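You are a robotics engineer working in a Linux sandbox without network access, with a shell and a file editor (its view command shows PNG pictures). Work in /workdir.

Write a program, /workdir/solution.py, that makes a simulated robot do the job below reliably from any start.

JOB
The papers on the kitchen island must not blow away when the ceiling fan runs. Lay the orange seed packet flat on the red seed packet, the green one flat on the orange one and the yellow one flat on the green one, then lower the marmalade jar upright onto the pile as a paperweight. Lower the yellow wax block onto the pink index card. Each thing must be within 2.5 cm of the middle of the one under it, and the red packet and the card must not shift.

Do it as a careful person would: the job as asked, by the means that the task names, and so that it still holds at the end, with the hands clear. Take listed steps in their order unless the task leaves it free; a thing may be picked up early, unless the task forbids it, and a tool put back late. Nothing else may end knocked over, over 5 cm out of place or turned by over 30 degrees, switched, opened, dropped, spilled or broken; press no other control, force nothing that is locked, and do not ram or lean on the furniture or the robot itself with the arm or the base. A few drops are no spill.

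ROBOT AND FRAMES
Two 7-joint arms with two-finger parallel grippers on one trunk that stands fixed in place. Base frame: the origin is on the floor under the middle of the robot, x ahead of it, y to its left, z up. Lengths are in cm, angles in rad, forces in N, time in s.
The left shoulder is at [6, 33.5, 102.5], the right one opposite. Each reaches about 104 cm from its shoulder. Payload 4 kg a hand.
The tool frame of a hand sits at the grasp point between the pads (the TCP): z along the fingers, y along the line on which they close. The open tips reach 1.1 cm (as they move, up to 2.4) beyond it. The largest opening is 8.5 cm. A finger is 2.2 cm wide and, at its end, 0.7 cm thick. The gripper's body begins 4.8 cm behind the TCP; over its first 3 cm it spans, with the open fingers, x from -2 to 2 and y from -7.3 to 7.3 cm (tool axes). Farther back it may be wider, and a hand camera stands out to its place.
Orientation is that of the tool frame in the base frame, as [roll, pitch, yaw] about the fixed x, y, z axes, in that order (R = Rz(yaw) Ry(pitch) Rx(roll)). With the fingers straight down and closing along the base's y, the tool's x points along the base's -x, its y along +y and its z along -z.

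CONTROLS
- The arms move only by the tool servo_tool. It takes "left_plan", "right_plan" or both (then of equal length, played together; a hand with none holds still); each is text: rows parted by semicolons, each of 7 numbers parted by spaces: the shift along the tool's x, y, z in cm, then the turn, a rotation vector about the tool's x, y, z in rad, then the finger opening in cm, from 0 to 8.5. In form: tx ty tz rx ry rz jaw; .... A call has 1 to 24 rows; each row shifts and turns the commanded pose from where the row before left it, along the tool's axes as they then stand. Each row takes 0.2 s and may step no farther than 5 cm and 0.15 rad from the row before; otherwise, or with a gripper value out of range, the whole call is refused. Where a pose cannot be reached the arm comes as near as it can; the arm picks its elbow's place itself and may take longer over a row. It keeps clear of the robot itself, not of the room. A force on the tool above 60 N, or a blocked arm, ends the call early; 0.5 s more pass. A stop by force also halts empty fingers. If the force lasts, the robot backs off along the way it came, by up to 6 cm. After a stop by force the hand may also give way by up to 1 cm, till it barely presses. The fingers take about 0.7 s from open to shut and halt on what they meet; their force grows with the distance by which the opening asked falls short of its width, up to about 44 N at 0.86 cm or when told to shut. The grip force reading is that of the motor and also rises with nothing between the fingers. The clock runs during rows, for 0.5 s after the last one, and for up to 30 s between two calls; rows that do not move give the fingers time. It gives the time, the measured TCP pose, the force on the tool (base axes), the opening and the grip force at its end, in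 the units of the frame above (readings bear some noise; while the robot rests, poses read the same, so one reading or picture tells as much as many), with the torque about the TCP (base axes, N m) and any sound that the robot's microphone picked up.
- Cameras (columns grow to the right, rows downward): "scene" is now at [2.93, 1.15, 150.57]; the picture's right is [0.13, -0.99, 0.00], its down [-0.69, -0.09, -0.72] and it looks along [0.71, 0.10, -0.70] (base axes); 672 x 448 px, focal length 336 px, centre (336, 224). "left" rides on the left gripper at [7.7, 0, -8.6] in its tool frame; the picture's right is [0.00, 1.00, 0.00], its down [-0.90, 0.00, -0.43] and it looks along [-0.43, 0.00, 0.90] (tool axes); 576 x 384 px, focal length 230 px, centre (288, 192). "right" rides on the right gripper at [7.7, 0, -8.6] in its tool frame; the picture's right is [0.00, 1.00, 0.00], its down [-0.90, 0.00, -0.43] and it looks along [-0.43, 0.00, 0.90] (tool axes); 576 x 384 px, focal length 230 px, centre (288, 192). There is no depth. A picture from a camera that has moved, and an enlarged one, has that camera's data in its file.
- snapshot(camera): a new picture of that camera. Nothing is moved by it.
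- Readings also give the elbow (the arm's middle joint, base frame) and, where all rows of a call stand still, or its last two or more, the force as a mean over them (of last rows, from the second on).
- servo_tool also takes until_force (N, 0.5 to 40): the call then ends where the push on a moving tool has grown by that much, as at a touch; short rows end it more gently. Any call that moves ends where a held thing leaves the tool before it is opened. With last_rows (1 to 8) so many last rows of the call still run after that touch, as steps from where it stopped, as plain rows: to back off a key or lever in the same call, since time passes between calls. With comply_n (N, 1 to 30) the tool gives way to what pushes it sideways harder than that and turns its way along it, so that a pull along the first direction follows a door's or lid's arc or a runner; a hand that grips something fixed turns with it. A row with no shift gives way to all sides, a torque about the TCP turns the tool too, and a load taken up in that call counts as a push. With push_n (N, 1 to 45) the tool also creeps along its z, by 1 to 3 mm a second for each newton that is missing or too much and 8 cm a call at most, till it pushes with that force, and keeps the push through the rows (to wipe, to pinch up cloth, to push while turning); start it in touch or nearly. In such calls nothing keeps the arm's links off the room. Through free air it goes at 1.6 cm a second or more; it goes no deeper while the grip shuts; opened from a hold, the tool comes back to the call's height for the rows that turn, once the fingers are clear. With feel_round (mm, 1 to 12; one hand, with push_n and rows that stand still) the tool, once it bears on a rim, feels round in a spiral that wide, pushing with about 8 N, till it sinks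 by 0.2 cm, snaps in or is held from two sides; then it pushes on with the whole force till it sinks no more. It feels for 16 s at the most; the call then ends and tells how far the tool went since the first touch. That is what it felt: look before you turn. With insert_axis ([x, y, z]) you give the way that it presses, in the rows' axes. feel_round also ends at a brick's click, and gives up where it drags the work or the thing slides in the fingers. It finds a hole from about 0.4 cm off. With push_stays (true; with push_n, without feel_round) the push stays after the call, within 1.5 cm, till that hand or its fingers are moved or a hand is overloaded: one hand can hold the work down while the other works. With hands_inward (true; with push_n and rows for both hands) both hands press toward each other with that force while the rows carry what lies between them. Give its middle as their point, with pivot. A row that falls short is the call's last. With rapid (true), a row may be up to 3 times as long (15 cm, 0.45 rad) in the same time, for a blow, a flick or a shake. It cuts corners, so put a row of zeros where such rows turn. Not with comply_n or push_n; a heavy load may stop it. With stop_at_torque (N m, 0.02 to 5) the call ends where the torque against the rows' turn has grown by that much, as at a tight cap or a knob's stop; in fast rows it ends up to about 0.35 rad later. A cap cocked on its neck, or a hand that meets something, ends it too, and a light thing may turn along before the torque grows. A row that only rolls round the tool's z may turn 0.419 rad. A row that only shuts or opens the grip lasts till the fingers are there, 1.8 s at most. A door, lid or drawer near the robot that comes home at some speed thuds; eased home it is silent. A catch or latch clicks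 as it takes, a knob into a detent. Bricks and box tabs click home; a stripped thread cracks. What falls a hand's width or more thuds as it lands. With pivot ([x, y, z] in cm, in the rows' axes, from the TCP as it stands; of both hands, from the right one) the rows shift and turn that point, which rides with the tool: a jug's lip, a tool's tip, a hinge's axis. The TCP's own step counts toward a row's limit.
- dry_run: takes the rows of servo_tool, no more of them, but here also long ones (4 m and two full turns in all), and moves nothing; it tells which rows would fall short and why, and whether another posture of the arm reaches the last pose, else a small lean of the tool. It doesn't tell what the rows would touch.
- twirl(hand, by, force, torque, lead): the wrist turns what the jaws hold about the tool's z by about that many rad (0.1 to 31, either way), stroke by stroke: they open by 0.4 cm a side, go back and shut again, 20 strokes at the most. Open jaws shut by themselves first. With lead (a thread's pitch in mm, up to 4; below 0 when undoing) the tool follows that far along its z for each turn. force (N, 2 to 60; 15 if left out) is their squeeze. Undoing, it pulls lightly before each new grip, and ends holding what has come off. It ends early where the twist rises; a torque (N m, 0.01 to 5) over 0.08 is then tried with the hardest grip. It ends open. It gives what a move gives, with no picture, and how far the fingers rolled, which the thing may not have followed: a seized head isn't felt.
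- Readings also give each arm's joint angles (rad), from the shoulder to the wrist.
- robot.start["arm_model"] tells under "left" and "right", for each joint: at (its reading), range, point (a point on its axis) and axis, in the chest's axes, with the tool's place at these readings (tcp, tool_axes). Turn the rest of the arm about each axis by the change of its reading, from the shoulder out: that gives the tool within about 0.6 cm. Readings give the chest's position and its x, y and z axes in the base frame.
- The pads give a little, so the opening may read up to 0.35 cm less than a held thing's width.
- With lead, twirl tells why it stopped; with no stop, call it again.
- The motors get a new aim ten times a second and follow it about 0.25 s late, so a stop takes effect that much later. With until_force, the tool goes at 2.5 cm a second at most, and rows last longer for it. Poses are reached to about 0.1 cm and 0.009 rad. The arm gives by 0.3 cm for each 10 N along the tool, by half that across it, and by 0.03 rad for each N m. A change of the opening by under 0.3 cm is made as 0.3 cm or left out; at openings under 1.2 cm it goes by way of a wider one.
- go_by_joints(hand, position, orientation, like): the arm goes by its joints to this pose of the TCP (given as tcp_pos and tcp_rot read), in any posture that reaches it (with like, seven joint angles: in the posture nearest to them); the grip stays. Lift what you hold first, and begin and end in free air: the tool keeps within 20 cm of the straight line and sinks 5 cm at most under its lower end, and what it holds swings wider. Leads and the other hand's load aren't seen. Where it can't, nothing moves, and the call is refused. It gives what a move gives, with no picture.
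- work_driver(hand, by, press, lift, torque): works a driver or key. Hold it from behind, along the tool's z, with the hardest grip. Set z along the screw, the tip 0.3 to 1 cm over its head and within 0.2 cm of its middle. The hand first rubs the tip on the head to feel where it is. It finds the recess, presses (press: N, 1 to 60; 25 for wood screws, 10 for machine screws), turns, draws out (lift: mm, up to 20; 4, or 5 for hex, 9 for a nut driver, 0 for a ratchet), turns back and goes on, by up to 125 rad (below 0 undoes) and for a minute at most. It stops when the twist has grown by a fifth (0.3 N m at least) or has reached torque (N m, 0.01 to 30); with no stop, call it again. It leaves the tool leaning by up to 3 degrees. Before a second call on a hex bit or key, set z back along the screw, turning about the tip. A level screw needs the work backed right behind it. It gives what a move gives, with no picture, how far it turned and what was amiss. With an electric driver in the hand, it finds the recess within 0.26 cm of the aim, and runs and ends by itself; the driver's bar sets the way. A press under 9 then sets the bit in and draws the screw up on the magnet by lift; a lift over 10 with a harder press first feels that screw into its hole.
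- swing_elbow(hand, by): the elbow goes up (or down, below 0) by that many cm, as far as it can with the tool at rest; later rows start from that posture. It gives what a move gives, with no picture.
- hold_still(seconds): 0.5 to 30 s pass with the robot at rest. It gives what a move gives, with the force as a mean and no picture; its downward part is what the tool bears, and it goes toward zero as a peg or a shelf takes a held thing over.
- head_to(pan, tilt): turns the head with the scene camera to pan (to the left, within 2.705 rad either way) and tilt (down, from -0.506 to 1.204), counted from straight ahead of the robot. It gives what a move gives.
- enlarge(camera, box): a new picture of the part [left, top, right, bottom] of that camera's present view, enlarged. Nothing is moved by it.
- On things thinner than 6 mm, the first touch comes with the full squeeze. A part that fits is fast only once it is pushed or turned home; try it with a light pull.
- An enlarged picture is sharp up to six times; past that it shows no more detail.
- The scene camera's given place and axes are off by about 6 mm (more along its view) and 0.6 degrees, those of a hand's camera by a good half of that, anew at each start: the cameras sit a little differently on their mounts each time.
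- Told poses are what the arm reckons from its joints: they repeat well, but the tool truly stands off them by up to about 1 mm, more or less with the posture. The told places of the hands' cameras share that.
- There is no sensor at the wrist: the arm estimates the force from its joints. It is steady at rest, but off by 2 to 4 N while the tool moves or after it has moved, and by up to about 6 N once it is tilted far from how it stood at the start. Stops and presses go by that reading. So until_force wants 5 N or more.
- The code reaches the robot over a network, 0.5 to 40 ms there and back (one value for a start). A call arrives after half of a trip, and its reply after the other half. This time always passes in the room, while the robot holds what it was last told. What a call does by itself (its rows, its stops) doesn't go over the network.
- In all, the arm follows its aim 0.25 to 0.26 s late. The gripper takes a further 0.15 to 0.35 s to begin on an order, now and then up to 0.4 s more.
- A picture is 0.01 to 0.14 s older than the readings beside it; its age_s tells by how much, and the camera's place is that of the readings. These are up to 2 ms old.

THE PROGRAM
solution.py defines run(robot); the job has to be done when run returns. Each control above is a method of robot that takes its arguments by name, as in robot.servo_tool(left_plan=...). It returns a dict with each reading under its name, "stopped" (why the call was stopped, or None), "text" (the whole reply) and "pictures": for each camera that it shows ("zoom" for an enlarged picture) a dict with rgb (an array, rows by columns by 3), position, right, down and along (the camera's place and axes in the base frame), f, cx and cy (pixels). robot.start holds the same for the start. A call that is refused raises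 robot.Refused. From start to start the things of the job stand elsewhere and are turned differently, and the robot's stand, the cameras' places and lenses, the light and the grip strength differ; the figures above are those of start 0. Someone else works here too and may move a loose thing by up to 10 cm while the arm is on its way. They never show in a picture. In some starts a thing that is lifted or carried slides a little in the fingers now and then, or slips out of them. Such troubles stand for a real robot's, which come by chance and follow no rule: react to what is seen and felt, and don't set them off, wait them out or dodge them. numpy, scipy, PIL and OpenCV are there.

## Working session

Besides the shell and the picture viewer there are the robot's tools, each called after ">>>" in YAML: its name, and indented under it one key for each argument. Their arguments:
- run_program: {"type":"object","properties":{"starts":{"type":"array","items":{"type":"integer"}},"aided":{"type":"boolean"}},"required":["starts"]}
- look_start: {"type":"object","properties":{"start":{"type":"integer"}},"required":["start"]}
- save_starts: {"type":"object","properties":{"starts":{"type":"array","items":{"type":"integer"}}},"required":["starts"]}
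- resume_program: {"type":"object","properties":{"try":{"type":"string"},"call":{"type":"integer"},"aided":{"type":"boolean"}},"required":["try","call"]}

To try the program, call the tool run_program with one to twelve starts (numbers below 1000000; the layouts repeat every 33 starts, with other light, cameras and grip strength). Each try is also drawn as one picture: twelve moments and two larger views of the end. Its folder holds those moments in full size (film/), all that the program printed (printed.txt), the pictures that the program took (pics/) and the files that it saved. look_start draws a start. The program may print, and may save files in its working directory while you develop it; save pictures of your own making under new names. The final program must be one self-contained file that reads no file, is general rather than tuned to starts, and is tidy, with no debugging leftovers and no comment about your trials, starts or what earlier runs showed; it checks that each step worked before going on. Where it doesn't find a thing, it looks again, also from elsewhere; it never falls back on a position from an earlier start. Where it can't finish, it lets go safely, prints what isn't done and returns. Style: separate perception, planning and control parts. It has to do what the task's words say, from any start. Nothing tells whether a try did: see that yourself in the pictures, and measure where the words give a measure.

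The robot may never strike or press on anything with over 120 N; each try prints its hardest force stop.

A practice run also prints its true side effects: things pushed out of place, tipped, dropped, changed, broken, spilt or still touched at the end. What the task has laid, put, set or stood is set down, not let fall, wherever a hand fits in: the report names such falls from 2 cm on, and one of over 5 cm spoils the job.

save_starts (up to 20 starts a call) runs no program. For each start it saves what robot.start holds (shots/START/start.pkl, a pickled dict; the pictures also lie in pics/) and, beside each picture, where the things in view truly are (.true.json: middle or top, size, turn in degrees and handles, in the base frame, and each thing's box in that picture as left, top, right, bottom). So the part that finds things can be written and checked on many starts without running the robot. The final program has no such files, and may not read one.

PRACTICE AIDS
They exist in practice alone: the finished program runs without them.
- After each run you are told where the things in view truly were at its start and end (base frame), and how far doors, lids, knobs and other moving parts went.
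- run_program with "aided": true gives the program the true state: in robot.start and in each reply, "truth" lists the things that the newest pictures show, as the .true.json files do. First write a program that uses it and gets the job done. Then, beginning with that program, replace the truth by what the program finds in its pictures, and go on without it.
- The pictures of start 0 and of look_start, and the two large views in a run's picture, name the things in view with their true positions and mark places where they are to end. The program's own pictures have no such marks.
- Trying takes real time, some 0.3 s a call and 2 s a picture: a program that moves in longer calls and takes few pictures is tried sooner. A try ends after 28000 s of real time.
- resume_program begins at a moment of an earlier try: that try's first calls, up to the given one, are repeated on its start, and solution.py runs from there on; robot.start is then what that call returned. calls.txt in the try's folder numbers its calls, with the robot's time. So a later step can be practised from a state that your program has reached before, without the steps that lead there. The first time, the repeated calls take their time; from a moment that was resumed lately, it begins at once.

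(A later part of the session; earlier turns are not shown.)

```bash
cd /workdir; cat src/d_control.py src/e_job.py src/z_dev.py
```

```text
# ======================================================================================
# Control
# ======================================================================================

TOUCH_FORCE = 6.0


class Setback(Exception):
    """A step did not work; it is worth looking and trying again."""


class Impasse(Exception):
    """The job cannot be finished."""


class Link:
    """The robot, with its latest readings."""

    def __init__(self, robot):
        self.robot = robot
        self.readings = dict(robot.start)

    def call(self, control, **arguments):
        try:
            reply = getattr(self.robot, control)(**arguments)
        except self.robot.Refused as refusal:
            raise Setback(f"{control} was refused: {refusal}") from refusal
        self.readings.update(reply)
        return reply

    def picture(self, camera, box=None):
        if box is None:
            return self.call("snapshot", camera=camera)["pictures"][camera]
        return self.call("enlarge", camera=camera, box=[int(v) for v in box])["pictures"]["zoom"]


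class Arm:
    """One arm, moved between poses in the base frame."""

    def __init__(self, link, side):
        self.link, self.side = link, side
        self.opening = WIDE_OPEN
        self.pose = self.measured_pose(0.0)

    @property
    def width(self):
        return self.link.readings[f"{self.side}_width"]

    @property
    def holding(self):
        return self.width > self.opening + 0.3

    def measured_frame(self):
        readings = self.link.readings
        return (np.array(readings[f"{self.side}_tcp_pos"], float),
                Rotation.from_euler("xyz", readings[f"{self.side}_tcp_rot"]).as_matrix())

    def measured_pose(self, near_heading):
        position, axes = self.measured_frame()
        heading = near_heading + wrap(np.arctan2(axes[0, 1], -axes[1, 1]) - near_heading)
        return np.array([*position, heading, np.arcsin(axes[2, 0])])

    def is_at(self, pose, distance=0.5, angle=0.05):
        error = pose - self.pose
        return np.linalg.norm(error[:3]) < distance and np.abs(error[3:]).max() < angle

    def _plan(self, poses):
        """Arguments for the rows that lead through the poses."""
        axes = tool_axes(poses)
        shifts = np.einsum("kji,kj->ki", axes[:-1], np.diff(poses[:, :3], axis=0))
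        turns = Rotation.from_matrix(axes[:-1].swapaxes(1, 2) @ axes[1:]).as_rotvec()
        rows = (" ".join(f"{v:.5f}" for v in (*shift, *turn, self.opening))
                for shift, turn in zip(shifts, turns))
        return {f"{self.side}_plan": "; ".join(rows)}

    def _play(self, poses, **options):
        """Run through the poses, the first being the present one. Returns why it stopped early."""
        for first in range(0, len(poses) - 1, 24):
            part = poses[first:first + 25]
            stopped = self.link.call("servo_tool", **self._plan(part), **options)["stopped"]
            self.pose = part[-1].copy()
            measured = self.measured_pose(part[len(part) // 2, HEADING])
            if stopped or not self.is_at(measured, 1.0, 0.05):
                if not np.allclose(part[0, 3:], part[-1, 3:]):
                    self.pose[3:] = measured[3:]
                self.pose[:3] = measured[:3]
                return stopped or "out of reach"
        return None

    def can_follow(self, path):
        poses = subdivide([self.pose, *path], 20.0, 1.0)[:25]
        return "fall short" not in self.link.call("dry_run", **self._plan(poses))["text"]

    def glide(self, path, speed, settle=0):
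        """Move along a path at up to `speed` cm/s and rest for some rows. Returns why it stopped early."""
        poses = subdivide([self.pose, *path], 0.2 * speed, min(0.13, 0.007 * speed))
        return self._play(np.vstack([poses, *[poses[-1]] * settle]))

    def follow(self, path, speed=20.0, settle=0):
        stopped = self.glide(path, speed, settle)
        if stopped:
            raise Setback(f"the {self.side} arm did not get there: {stopped}")

    def jump(self, pose):
        """Go by the joints to a pose high over everything, into the posture with the elbow on top."""
        orientation = Rotation.from_matrix(tool_axes(pose)).as_euler("xyz")
        reply = self.link.call("go_by_joints", hand=self.side, position=pose[:3].tolist(),
                               orientation=orientation.tolist(),
                               like=arm_posture(self.side, pose)[1].tolist())
        self.pose = pose.copy()
        if reply["stopped"] or not self.is_at(self.measured_pose(pose[HEADING]), 0.8, 0.05):
            self.pose = self.measured_pose(pose[HEADING])
            raise Setback(f"the {self.side} arm did not get there: {reply['stopped']}")

    def feel_down(self, lowest, step=0.15):
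        """Sink to the TCP height `lowest`. Returns whether something was touched on the way.

        The force reading wanders, so a stop counts only once another push gets no farther.
        """
        while True:
            start = self.pose[Z]
            poses = subdivide([self.pose, raised(self.pose, min(lowest - start, 0))], step, 1.0)
            if not self._play(poses, until_force=TOUCH_FORCE):
                return False
            if self.pose[Z] > start - 0.25:
                return True

    def set_jaws(self, opening):
        self.opening = opening
        self._play(np.tile(self.pose, (6, 1)))


# ======================================================================================
# The job
# ======================================================================================

GOOD_OFFSET = 2.0  # of the 2.5 allowed; the rest is for the error of measuring
FINE = 0.55  # doubt under which a thing's place is known well enough to work near it
EASY = 7.5  # cost of a transfer above which it pays to make room first
ATTEMPTS = 12


class Job:
    def __init__(self, robot):
        self.link = Link(robot)
        self.arms = {side: Arm(self.link, side) for side in SIDES}
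        self.world = World()
        self.eyes = Eyes(self.link, self.world)
        self.load, self.carrier, self.grip_width = None, None, None
        self.done = {}  # the name of each thing that is in place, and of what it lies on
        self.failed_grips = []

    # ---- Getting about

    def travel(self, arm, pose, settle=0):
        """Take an empty hand to a pose among the things."""
        path = free_path(self.world, arm.side, arm.pose, pose, arm.opening)
        if path is None:
            path = [raised(end, over(self.world.top + 14.0, end[Z])) for end in (arm.pose, pose)] + [pose]
        arm.follow(path, settle=settle)

    def soar(self, arm, pose):
        """Take an empty hand to a pose high over all things."""
        if arm.pose[Z] < self.world.top + LOOK_HEIGHT - 1.0:
            self.travel(arm, look_pose(self.world, arm.side, arm.pose[:2]))
        if arm.is_at(pose, 1.5, 0.06):
            return
        if not arm.is_at(pose, 12.0, 0.4):
            with suppress(Setback):
                return arm.jump(pose)
        arm.follow([pose])

    def parked(self, side):
        return self.arms[side].is_at(park_pose(self.world, side), 4.0, 0.2)

    def park(self, keep=None):
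        for side, arm in self.arms.items():
            if side != keep and not self.parked(side):
                self.soar(arm, park_pose(self.world, side))

    def nearest_side(self, xy):
        """The hand to look at a place with: the nearer one, unless the other is at work and near."""
        def effort(side):
            distance = np.linalg.norm(xy - shoulder_of(side)[:2])
            return 0.1 * distance + over(distance, 80.0) + 3.0 * self.parked(side)
        return min(SIDES, key=effort)

    # ---- Looking

    def look(self, arm):
        """Bring the world up to date from a hand's camera. Returns the names of the things seen."""
        seen = self.eyes.look(arm, self.load and self.load.name)
        things = self.world.things
        for name, base in reversed(self.done.items()):
            if things[base].lost and not things[name].lost:  # it is hidden under what lies on it
                things[base] = replace(things[base], xy=things[name].xy, doubt=things[name].doubt)
                self.world.settle(self.load and self.load.name)
        return seen

    def look_over(self, xy, side=None):
        """Look down on a place. A hand's camera is first calibrated against the bare island."""
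        side = side or self.nearest_side(xy)
        self.park(keep=side)
        middle = self.world.corners.mean(0)
        for spot in (middle, middle + [0, 12.0], middle - [0, 12.0], middle + [8.0, 0]):
            if not self.eyes.calibrated(side):
                self.soar(self.arms[side], look_pose(self.world, side, spot))
                self.look(self.arms[side])
        self.soar(self.arms[side], look_pose(self.world, side, xy))
        return self.look(self.arms[side])

    def measure(self, name, side, aside):
        """Look at a thing from over it or `aside` cm beside it. Returns whether it was seen well."""
        for _ in range(2):
            if name not in self.world.things:
                return False
            xy = self.world.things[name].xy
            side = side or self.nearest_side(xy)
            ahead = xy - shoulder_of(side)[:2]
            across = turned(ahead, np.pi / 2) / np.linalg.norm(ahead)
            across *= 1 if self.world.inset(xy + 10 * across) > self.world.inset(xy - 10 * across) else -1
            if name not in self.look_over(xy + aside * across, side):
                return False
            if self.world.things[name].doubt < FINE:
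                return True
        return False

    def inspect(self, name, side=None):
        """Measure a thing with a hand's camera, and search for it if it is not where it was."""
        thing = self.world.things.get(name)
        on_pile = name == JAR and thing is not None and thing.z > self.world.top + 0.5
        for aside in (14.0, -14.0, 0.0) if on_pile else (0.0, 12.0, -12.0):
            if self.measure(name, side, aside):
                return
        self.park()
        self.eyes.survey([name])
        if self.measure(name, side, 0.0):
            return
        low, high = self.world.corners.min(0), self.world.corners.max(0)
        for across, ahead in product((0.85, 0.5, 0.15), (0.3, 0.75)):
            if name in self.look_over(low + (high - low) * [ahead, across]) \
                    and (self.world.things[name].doubt < FINE or self.measure(name, side, 0.0)):
                return
        raise Impasse(f"the {name} is not to be found")

    def unsure(self):
        """The uncovered things whose place is not known well."""
        return [name for name in SIZES if name not in self.done.values()
                and (name not in self.world.things or self.world.things[name].doubt >= FINE)]

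    def locate_all(self):
        for name in SIZES:
            if name in self.unsure():
                self.inspect(name)

    def feel_top(self):
        """Measure the island's height by touching a bare spot."""
        tilt = np.radians(15)
        for spot in free_spots(self.world, JAR, self.world.things[ORANGE].xy):
            side = self.nearest_side(spot.xy)
            pose = np.array([*spot.xy, self.world.top + tip_drop(WIDE_OPEN, tilt),
                             look_pose(self.world, side, spot.xy)[HEADING], tilt])
            if pose_costs(self.world, side, pose[None], 4.0)[0] > 1.0:
                continue
            self.look_over(spot.xy, side)
            if np.isinf(pose_costs(self.world, side, pose[None], 4.0)[0]):
                continue
            arm = self.arms[side]
            self.travel(arm, raised(pose, 2.0))
            if arm.feel_down(pose[Z] - 3.0):
                self.world.top += arm.pose[Z] - pose[Z]
                self.world.settle()
            arm.follow([raised(arm.pose, 2.5)], speed=8.0)
            return

    # ---- Taking

    def bias(self, grip):
        """Extra cost of a grip: for leaving the present pose, or because it did not work before."""
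        change = np.abs(grip.pose - self.arms[grip.side].pose)
        cost = 0.0 if change[:2].max() < 0.6 and change[3:].max() < 0.06 else 0.4
        for other in self.failed_grips:
            change = np.abs(grip.pose - other.pose)
            if other.side == grip.side and change[:3].max() < 1.5 and change[3:].max() < 0.1:
                cost += 3.0
        return cost + 0.5 * self.parked(grip.side)

    def line_up(self, name, goal_of):
        """Bring a hand just over a thing, following it by sight. Returns the grip to be made."""
        watcher = None
        for _ in range(8):
            thing, goal = self.world.things[name], goal_of()
            grip = transfer(self.world, name, goal, self.bias)
            if grip is None:
                raise Setback(f"there is no free grip on the {name}")
            arm, hover = self.arms[grip.side], hover_over(thing, grip.pose)
            if watcher is not arm:
                self.inspect(name, grip.side)
                watcher = arm
            elif not arm.is_at(hover, 0.7, 0.06):
                self.travel(arm, hover, settle=2)
                if name not in self.look(arm):
                    watcher = None
            else:
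                release = delivery(self.world, grip.side, grip.pose, Load.of(thing, grip.pose), goal)
                if arm.can_follow([grip.pose, *release.path, release.pose]):
                    return grip
                self.failed_grips.append(grip)
            if self.unsure():
                self.locate_all()
                watcher = None
        raise Setback(f"the hand could not be lined up with the {name}")

    def reach_down(self, arm, thing, grip):
        """Lower the open fingers round a thing. Returns whether they got there."""
        if not thing.flat:
            return not arm.feel_down(grip.pose[Z], step=0.4) or arm.pose[Z] < grip.pose[Z] + 0.4
        tips = tip_drop(WIDE_OPEN, grip.pose[TILT])
        arm.feel_down(self.world.top + tips - 0.5)
        height = arm.pose[Z] - tips
        if height > grip.level + 0.7:
            return False
        if grip.level > self.world.top + 0.1:  # up from what was touched, to shut just over the level
            floors = [self.world.top] + [other.top for other in self.world.others(thing.name)]
            floor = min(floors, key=lambda top: abs(top - height))
            growth = tip_drop(thing.size[1], grip.pose[TILT]) - tips
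            arm.follow([raised(arm.pose, grip.level - floor + growth + 0.08)], speed=2.0, settle=1)
        return True

    def take(self, name, grip):
        arm, thing = self.arms[grip.side], self.world.things[name]
        arm.follow([hover_over(thing, grip.pose)], speed=5.0, settle=1)
        if self.reach_down(arm, thing, grip):
            arm.set_jaws(SQUEEZE[name])
        if not arm.holding:
            self.failed_grips.append(grip)
            self.let_go(arm, thing)
            raise Setback(f"the fingers did not get hold of the {name}")
        load = Load.of(thing, arm.measured_pose(arm.pose[HEADING]))
        self.load = replace(load, offset=load.offset * [1, 0], turn=0.0)
        self.carrier, self.grip_width = arm, arm.width

    # ---- Carrying and setting down

    def load_has_slid(self):
        return self.carrier.width < self.grip_width - 0.35

    def check_load(self):
        """Make sure that the load is still held, and measure how it sits in the fingers now."""
        arm, name = self.carrier, self.load.name
        if not arm.holding:
            raise Setback(f"the {name} slipped out of the fingers")
        if self.load_has_slid():  # find its underside by touch
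            level = self.world.level_under(self.load.thing_at(arm.pose))
            arm.feel_down(level + self.load.drop, step=0.2)
            self.load, self.grip_width = replace(self.load, drop=arm.pose[Z] - level), arm.width
            arm.follow([raised(arm.pose, CARRY_CLEARANCE)], speed=5.0, settle=1)
        self.world.things[name] = self.load.thing_at(arm.pose)
        if name in self.look(arm) and name != JAR:  # the fingers hide too much of the jar's lid
            seen = Load.of(self.world.things[name], arm.measured_pose(arm.pose[HEADING]))
            self.load = replace(seen, drop=self.load.drop)

    def carry(self, path):
        """Take the load along a path, and stop as soon as it is felt to slide."""
        arm = self.carrier
        legs = [path] if self.load.name in PACKETS else carry_legs(self.world, self.load, [arm.pose, *path])
        for leg in legs:
            stopped = arm.glide(leg, speed=12.0, settle=1)
            if self.load_has_slid():
                return
            if stopped:
                raise Setback(f"the {self.load.name} did not get there: {stopped}")

    def deliver(self, goal_of):
        """Bring the load over its goal, which is asked for anew after each look, and set it down."""
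        arm = self.carrier
        self.carry([raised(arm.pose, CARRY_CLEARANCE)])
        for _ in range(6):
            self.check_load()
            goal = goal_of()
            miss = goal.xy - self.load.thing_at(arm.pose).xy
            if np.linalg.norm(miss) < 1.0:
                arm.follow([arm.pose + np.append(miss, [0, 0, 0])], speed=5.0, settle=1)
                self.set_down()
                return
            release = delivery(self.world, arm.side, arm.pose, self.load, goal)
            if release is None:
                break
            self.carry(release.path)
        raise Setback(f"the {self.load.name} could not be brought to its place")

    def set_down(self):
        """Lower the load until it is borne, and let go."""
        arm, thing = self.carrier, self.load.thing_at(self.carrier.pose)
        if arm.holding:
            lowest = self.world.level_under(thing) + self.load.drop - (0.8 if thing.flat else 2.0)
            if arm.feel_down(lowest, step=0.2) and thing.flat:
                arm.glide([raised(arm.pose, 0.12)], speed=2.0)  # or the tips would drag what is below
        self.load = self.carrier = None
        self.world.lay(thing)
        self.let_go(arm, self.world.things[thing.name])

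    def let_go(self, arm, thing):
        """Open the fingers and draw them up clear of a thing, which then wants measuring."""
        thing.doubt = 1.0
        if arm.opening < WIDE_OPEN:
            arm.set_jaws(WIDE_OPEN)
        clear = hover_over(thing, arm.pose)
        if clear[Z] > arm.pose[Z]:
            arm.follow([clear], speed=7.0)

    def move(self, name, goal_of):
        self.take(name, self.line_up(name, goal_of))
        self.deliver(goal_of)

    def slide(self, name, press):
        """Press on a thing with the fingertips and slide it to where it can be taken."""
        arm, start = self.arms[press.side], self.world.things[name].xy
        self.inspect(name, press.side)
        self.travel(arm, raised(press.pose, 2.0), settle=2)
        if name not in self.look(arm) or np.linalg.norm(self.world.things[name].xy - start) > 1.2:
            raise Setback(f"the {name} is no longer where it was")
        arm.set_jaws(SLIDE_OPENING)
        if arm.feel_down(press.pose[Z] - 0.5):
            shift, pressed = press.path[0] - press.pose, raised(arm.pose, -0.15)
            arm.glide([pressed, pressed + shift], speed=3.0, settle=1)
            self.world.things[name].xy = start + shift[:2]
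        arm.glide([raised(arm.pose, 2.5)], speed=5.0)
        self.let_go(arm, self.world.things[name])

    # ---- The steps

    def in_place(self, name, base):
        thing, under = self.world.things[name], self.world.things[base]
        return np.linalg.norm(thing.xy - under.xy) < GOOD_OFFSET and abs(thing.z - under.top) < 0.1

    def advance(self, name, base):
        """Set a thing on its base or, where that is too hard as things lie, make it easier."""
        def goal_of():
            under = self.world.things[base]
            return Goal(under.xy, under.top, None if name == JAR else under.yaw)

        grip = transfer(self.world, name, goal_of())
        if grip is None or grip.cost > EASY:
            movable = [other for other in (JAR, BLOCK) if other != name and other not in self.done]
            aside = detour(self.world, name, goal_of(), movable, grip.cost - 1.0 if grip else np.inf)
            if aside:
                return self.move(aside[0], lambda: aside[1])
        if grip:
            return self.move(name, goal_of)
        press = slide(self.world, name) if name != JAR else None
        if press is None:
            raise Impasse(f"there is no way to take the {name}")
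        self.slide(name, press)

    def persist(self, action):
        """Repeat an action until it reports success, with empty hands at the start of each go."""
        for _ in range(ATTEMPTS):
            try:
                if self.load:
                    self.set_down()
                if action():
                    return
            except Setback as setback:
                print(f"Setback: {setback}")
        raise Impasse("too many setbacks")

    def prepare(self):
        self.park()
        if self.world.corners is None and not self.eyes.map_island():
            raise Impasse("the island is not to be found")
        self.eyes.survey(self.unsure())
        self.locate_all()
        self.feel_top()
        return True

    def stack(self, name, base):
        self.locate_all()
        if self.in_place(name, base):
            self.done[name] = base
            return True
        self.done.pop(name, None)
        self.advance(name, base)
        return False

    def work(self):
        self.persist(self.prepare)
        for name, base in STEPS:
            self.persist(lambda: self.stack(name, base))
        self.world.things[JAR].doubt = 1.0  # a last look at the pile
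        self.persist(lambda: self.stack(JAR, YELLOW))

    def withdraw(self):
        with suppress(Setback):
            if self.load:
                self.set_down()
        with suppress(Setback):
            self.park()


def run(robot):
    job = Job(robot)
    try:
        job.work()
    except Impasse as impasse:
        print(f"Giving up: {impasse}")
    finally:
        job.withdraw()
    for name, base in STEPS:
        if name not in job.done or not job.in_place(name, base):
            print(f"Not done: the {name} is not on the {base}")


# ---- development hooks
import pickle, copy, time, traceback
np.set_printoptions(precision=2,suppress=True,linewidth=170)
_J=[]; _LOG=[]; _TR=[]
def _say(*a): _TR.append('%6.1f '%_J[0].link.readings['time_s']+' '.join(str(x) for x in a))
_print=print
def print(*a): _print(*a); _say('PRINT',*a)
_ji=Job.__init__
def _init(self,robot): _ji(self,robot); _J.append(self)
Job.__init__=_init
_pic=Link.picture
def _picture(self,camera,box=None):
    p=_pic(self,camera,box); j=_J[0]
    _LOG.append(dict(cam=camera,box=box,pic={k:v for k,v in p.items() if k!='rgb'},png=cv2.imencode('.png',p['rgb'])[1],
        read={k:v for k,v in self.readings.items() if k not in('pictures','text','arm_model')},
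        world=dict(top=j.world.top,corners=j.world.corners,things={n:dict(vars(t)) for n,t in copy.deepcopy(j.world.things).items()}),
        loads={j.carrier.side:dict(vars(j.load))} if j.load else {},done=list(j.done),pose={s:a.pose.copy() for s,a in j.arms.items()},opening={s:a.opening for s,a in j.arms.items()},
        cal=copy.deepcopy(j.eyes.mount_errors)))
    return p
Link.picture=_picture
def _trace(cls,name,fmt):
    f=getattr(cls,name)
    def g(self,*a,**k):
        r=f(self,*a,**k); _say(name,fmt(self,r,*a,**k)); return r
    setattr(cls,name,g)
def _p(p): return '(%.2f %.2f %.2f h%.0f t%.0f)'%(p[0],p[1],p[2]-88,np.degrees(p[3]),np.degrees(p[4]))
def _st(a):
    e=a.measured_pose(a.pose[3])-a.pose; R=a.link.readings
    return '%s %s err %s F %s w %.2f g %.0f'%(a.side[0],_p(a.pose),e[:3],R[a.side+'_ft_force'],a.width,R[a.side+'_grip_force'])
def _w(j,seen):
    old=_LOG[-1]['world']['things']; out=[]
    for n,t in j.world.things.items():
        d=np.linalg.norm(t.xy-old[n]['xy']) if n in old else 99
        out.append(n[:3]+('*' if n in seen else '')+('(LOST)' if t.lost else '(%.1f)'%t.doubt)+(' MOVED %.1f %s z%.1f'%(d,t.xy,t.z-88) if d>1 and (n not in old or old[n]['doubt']<1.1 or d>4) else ''))
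    return ' '.join(out)
_trace(Arm,'feel_down',lambda s,r,lowest,**k:'%s low %.2f %s'%(r,lowest-88,_st(s)))
_trace(Arm,'set_jaws',lambda s,r,o:'%.1f %s'%(o,_st(s)))
_trace(Arm,'glide',lambda s,r,p,*a,**k:'%d %s %s'%(len(p),_st(s),r or ''))
_trace(Arm,'jump',lambda s,r,p:_st(s))
_trace(Arm,'can_follow',lambda s,r,p:'%s %s'%(r,'' if r else s.link.readings['text']))
_trace(Job,'line_up',lambda s,r,n,g:'%s %s cost %.1f level %.1f'%(n,_p(r.pose),r.cost,r.level-s.world.top))
_trace(Job,'check_load',lambda s,r:'%s off %s turn %.0f drop %.2f'%(s.load.name,s.load.offset,np.degrees(wrap(s.load.turn,np.pi)),s.load.drop))
_trace(Job,'feel_top',lambda s,r:'%.2f'%s.world.top)
_trace(Job,'slide',lambda s,r,n,p:'SLID %s'%n)
_trace(Job,'in_place',lambda s,r,n,b:'%s %s %.2f %s'%(r,n,np.linalg.norm(s.world.things[n].xy-s.world.things[b].xy),s.world.things[n].xy))
_trace(Job,'look',lambda s,r,a:'#%d %s %s'%(len(_LOG)-1,a.side[0],_w(s,r)))
_trace(Eyes,'survey',lambda s,r,n:'#%d %s'%(len(_LOG)-1,_w(s,())))
_detour=detour
def detour(*a):
    r=_detour(*a); _say('DETOUR',r); return r
#FAULTS
_run=run
def run(robot):
    t=time.process_time()
    try: _run(robot)
    except Exception: _TR.append(traceback.format_exc()); raise
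    finally:
        _say('cpu %.0f pics %d'%(time.process_time()-t,len(_LOG)))
        pickle.dump(_LOG,open('log.pkl','wb')); open('trace.txt','w').write('\n'.join(_TR)+'\n')
```

>>> run_program:
  starts: [0,12]

```text
start 0: the program ran to its end; ended at 277 s after 166 calls; force stops 0; side effects: none; picture: runs/008_start0/film.png
truly, at the start (base frame, cm): carrot seed packet middle [58.0, 21.4, 88.2], turned -90.0 degrees; tomato seed packet middle [82.9, -1.1, 88.2], turned 104.0 degrees; bean seed packet middle [84.0, 20.3, 88.2], turned -90.0 degrees; corn seed packet middle [81.6, -22.1, 88.2], turned -90.0 degrees; marmalade jar middle [90.0, 32.8, 92.7], turned -55.0 degrees; beeswax block middle [62.2, -16.3, 89.3], turned -168.0 degrees; batch card middle [58.9, 9.2, 88.1], turned -140.0 degrees
truly, at the end (base frame, cm): carrot seed packet middle [82.9, -1.4, 88.6], turned -76.0 degrees; tomato seed packet middle [83.0, -1.1, 88.2], turned 104.0 degrees; bean seed packet middle [82.9, -1.3, 89.0], turned -105.0 degrees; corn seed packet middle [82.9, -1.5, 89.4], turned -90.0 degrees; marmalade jar middle [82.8, -1.7, 94.3], turned -70.0 degrees; beeswax block middle [58.9, 9.2, 89.5], turned -141.0 degrees; batch card middle [58.9, 9.2, 88.1], turned -140.0 degrees
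Setback: the wax block slipped out of the fingers

start 12: the program ran to its end; ended at 268 s after 181 calls; force stops 0; side effects: none; picture: runs/008_start12/film.png
truly, at the start (base frame, cm): carrot seed packet middle [44.8, 11.5, 88.2], turned -90.0 degrees; tomato seed packet middle [50.3, -12.0, 88.2], turned -152.0 degrees; bean seed packet middle [78.8, 7.7, 88.2], turned -90.0 degrees; corn seed packet middle [66.8, -23.7, 88.2], turned -90.0 degrees; marmalade jar middle [63.8, -13.4, 92.7], turned -174.0 degrees; beeswax block middle [64.2, -45.3, 89.3], turned -114.0 degrees; batch card middle [47.9, -40.5, 88.1], turned 77.0 degrees
truly, at the end (base frame, cm): carrot seed packet middle [50.3, -11.8, 88.6], turned -153.0 degrees; tomato seed packet middle [50.3, -12.0, 88.2], turned -152.0 degrees; bean seed packet middle [50.3, -11.4, 89.0], turned -152.0 degrees; corn seed packet middle [50.4, -11.4, 89.4], turned 28.0 degrees; marmalade jar middle [50.4, -11.5, 94.3], turned -174.0 degrees; beeswax block middle [48.0, -40.6, 89.5], turned -103.0 degrees; batch card middle [47.9, -40.5, 88.1], turned 77.0 degrees
Setback: the orange packet slipped out of the fingers
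Setback: the green packet slipped out of the fingers
```

```bash
cd /workdir; cat offplan.py; cat lib.py; cat summ.py; cat tmp/show.py; ls runs
```

```text
import json,sys,time
exec(open('src/a_models.py').read()); exec(open('src/c_plan.py').read())
np.set_printoptions(precision=1,suppress=True,linewidth=160)
NAMES={'carrot seed packet':ORANGE,'tomato seed packet':RED,'bean seed packet':GREEN,'corn seed packet':YELLOW,'marmalade jar':JAR,'beeswax block':BLOCK,'batch card':CARD}
def from_truth(t):
    n=NAMES[t['name']]
    return Thing(n,np.array(t['centre'][:2]),np.radians(t['yaw']+(90 if n in PACKETS else 0)),t['foot_top_z'][0],True)
def layout(s):
    w=World()
    for c in ['scene','left','right']:
        for t in json.load(open(f'shots/{s}/pics/000_{c}.true.json'))['things']:
            if t['name'] in NAMES: w.things[NAMES[t['name']]]=from_truth(t)
    P=np.array([t.xy for t in w.things.values()]); lo=P.min(0)-5; hi=P.max(0)+5
    w.corners=np.array([[lo[0],lo[1]],[hi[0],lo[1]],[hi[0],hi[1]],[lo[0],hi[1]]])
    return w
def show(p): return '(%.1f %.1f h%.0f t%.0f)'%(p[0],p[1],np.degrees(p[3]),np.degrees(p[4]))
if __name__=='__main__':
  for s in range(33):
    w=layout(s); out=[]; t0=time.time()
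    for n,b in STEPS:
        B=w.things[b]; goal=Goal(B.xy,B.top,None if n==JAR else B.yaw)
        g=transfer(w,n,goal)
        if g is None:
            sl=slide(w,n) if n!=JAR else None
            out.append(f'\n    {n} NONE grip={can_grip(w,w.things[n])} nojar={transfer(w.without(JAR),n,goal) is not None if n!=JAR else 0} slide={sl and (sl.path[0]-sl.pose)[:2]}\n    ')
            w.things[n]=Thing(n,B.xy,B.yaw,B.top); continue
        L=Load.of(w.things[n],g.pose); d=delivery(w,g.side,g.pose,L,goal)
        fp=free_path(w,g.side,look_pose(w,g.side,w.things[n].xy),raised(g.pose,hover_rise(n)),8.5)
        w.things[n]=L.thing_at(d.pose)
        fq=free_path(w,g.side,raised(d.pose,hover_rise(n)),look_pose(w,g.side,B.xy),8.5)
        out.append('%s %s c%.1f t%.0f o%.0f/%.1f mis%.0f z%.1f v%d %s%s|'%(n[:3],g.side[0],g.cost,np.degrees(g.pose[4]),L.offset[0],L.offset[1],np.degrees(wrap(w.things[n].yaw-B.yaw,np.pi)),d.path[0][2]-L.drop-88,len(d.path)-2,fp and len(fp),fq and len(fq)))
    print(s,'%.1fs'%(time.time()-t0),' '.join(out))
exec(open('/workdir/src/a_models.py').read()+open('/workdir/src/b_see.py').read()+open('/workdir/src/c_plan.py').read())
from data import *
np.set_printoptions(precision=2,suppress=True,linewidth=170)
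def from_truth(t):
    n=NAMES[t['name']]
    return Thing(n,np.array(t['centre'][:2]),np.radians(t['yaw']+(90 if n in PACKETS else 0)),t['centre'][2]-SIZES[n][2]/2)
def truth_of(ts): return {NAMES[t['name']]:from_truth(t) for t in ts if t['name'] in NAMES}
def draw(view,things,col=(0,255,0),im=None):
    if im is None: im=np.ascontiguousarray((view.rgb[...,::-1]*255).astype(np.uint8))
    for t in things:
        P,_=outline(view,t,t.xy,t.yaw,0.5)
        for u,v in view.project(P)[view.depth(P)>1].clip(-9,2000): cv2.circle(im,(int(round(u)),int(round(v))),1,col,-1)
    return im
def sheet(ims,cols=3,size=(576,384),out='tmp/m.png'):
    ims=[cv2.resize(i,size) for i in ims]
    while len(ims)%cols: ims.append(ims[0]*0)
    cv2.imwrite(out,np.vstack([np.hstack(ims[i:i+cols]) for i in range(0,len(ims),cols)]))
import pickle,json,glob,sys
for s in range(40):
    try: d=pickle.load(open(f'shots/{s}/start.pkl','rb'))
    except: continue
    T={}
    for c in ['scene','left','right']:
        for t in json.load(open(f'shots/{s}/pics/000_{c}.true.json'))['things']:
            T.setdefault(t['name'],t)
            if 'box' in t: T[t['name']].setdefault('seen',[]).append(c[0])
    print(s,d['left_tcp_pos'],d['right_tcp_pos'],d['head pan, tilt'],d['pictures']['scene']['position'],d['pictures']['scene']['f'],d['pictures']['left']['f'], d['chest position'])
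    for n,t in T.items(): print('    ',n,t['centre'],t['size'],t['yaw'],t['foot_top_z'],t.get('seen'))
import sys,pickle,cv2,numpy as np
ims=[]
for a in sys.argv[1:]:
    r,k=a.split(':'); e=pickle.load(open(f'runs/{r}/log.pkl','rb'))[int(k)]
    im=np.ascontiguousarray(cv2.resize(cv2.imdecode(e['png'],1)[...,::-1],(576,384))); cv2.putText(im,a,(3,14),0,0.5,(0,255,0),1); ims.append(im)
while len(ims)%3: ims.append(ims[0]*0)
cv2.imwrite('tmp/m.png',np.vstack([np.hstack(ims[i:i+3]) for i in range(0,len(ims),3)]))
003_start0
004_start0
005_start0
006_start0
006_start30
007_start1
007_start11
007_start12
007_start14
007_start2
007_start20
007_start25
007_start28
007_start3
007_start4
007_start6
007_start9
008_start0
008_start12
```

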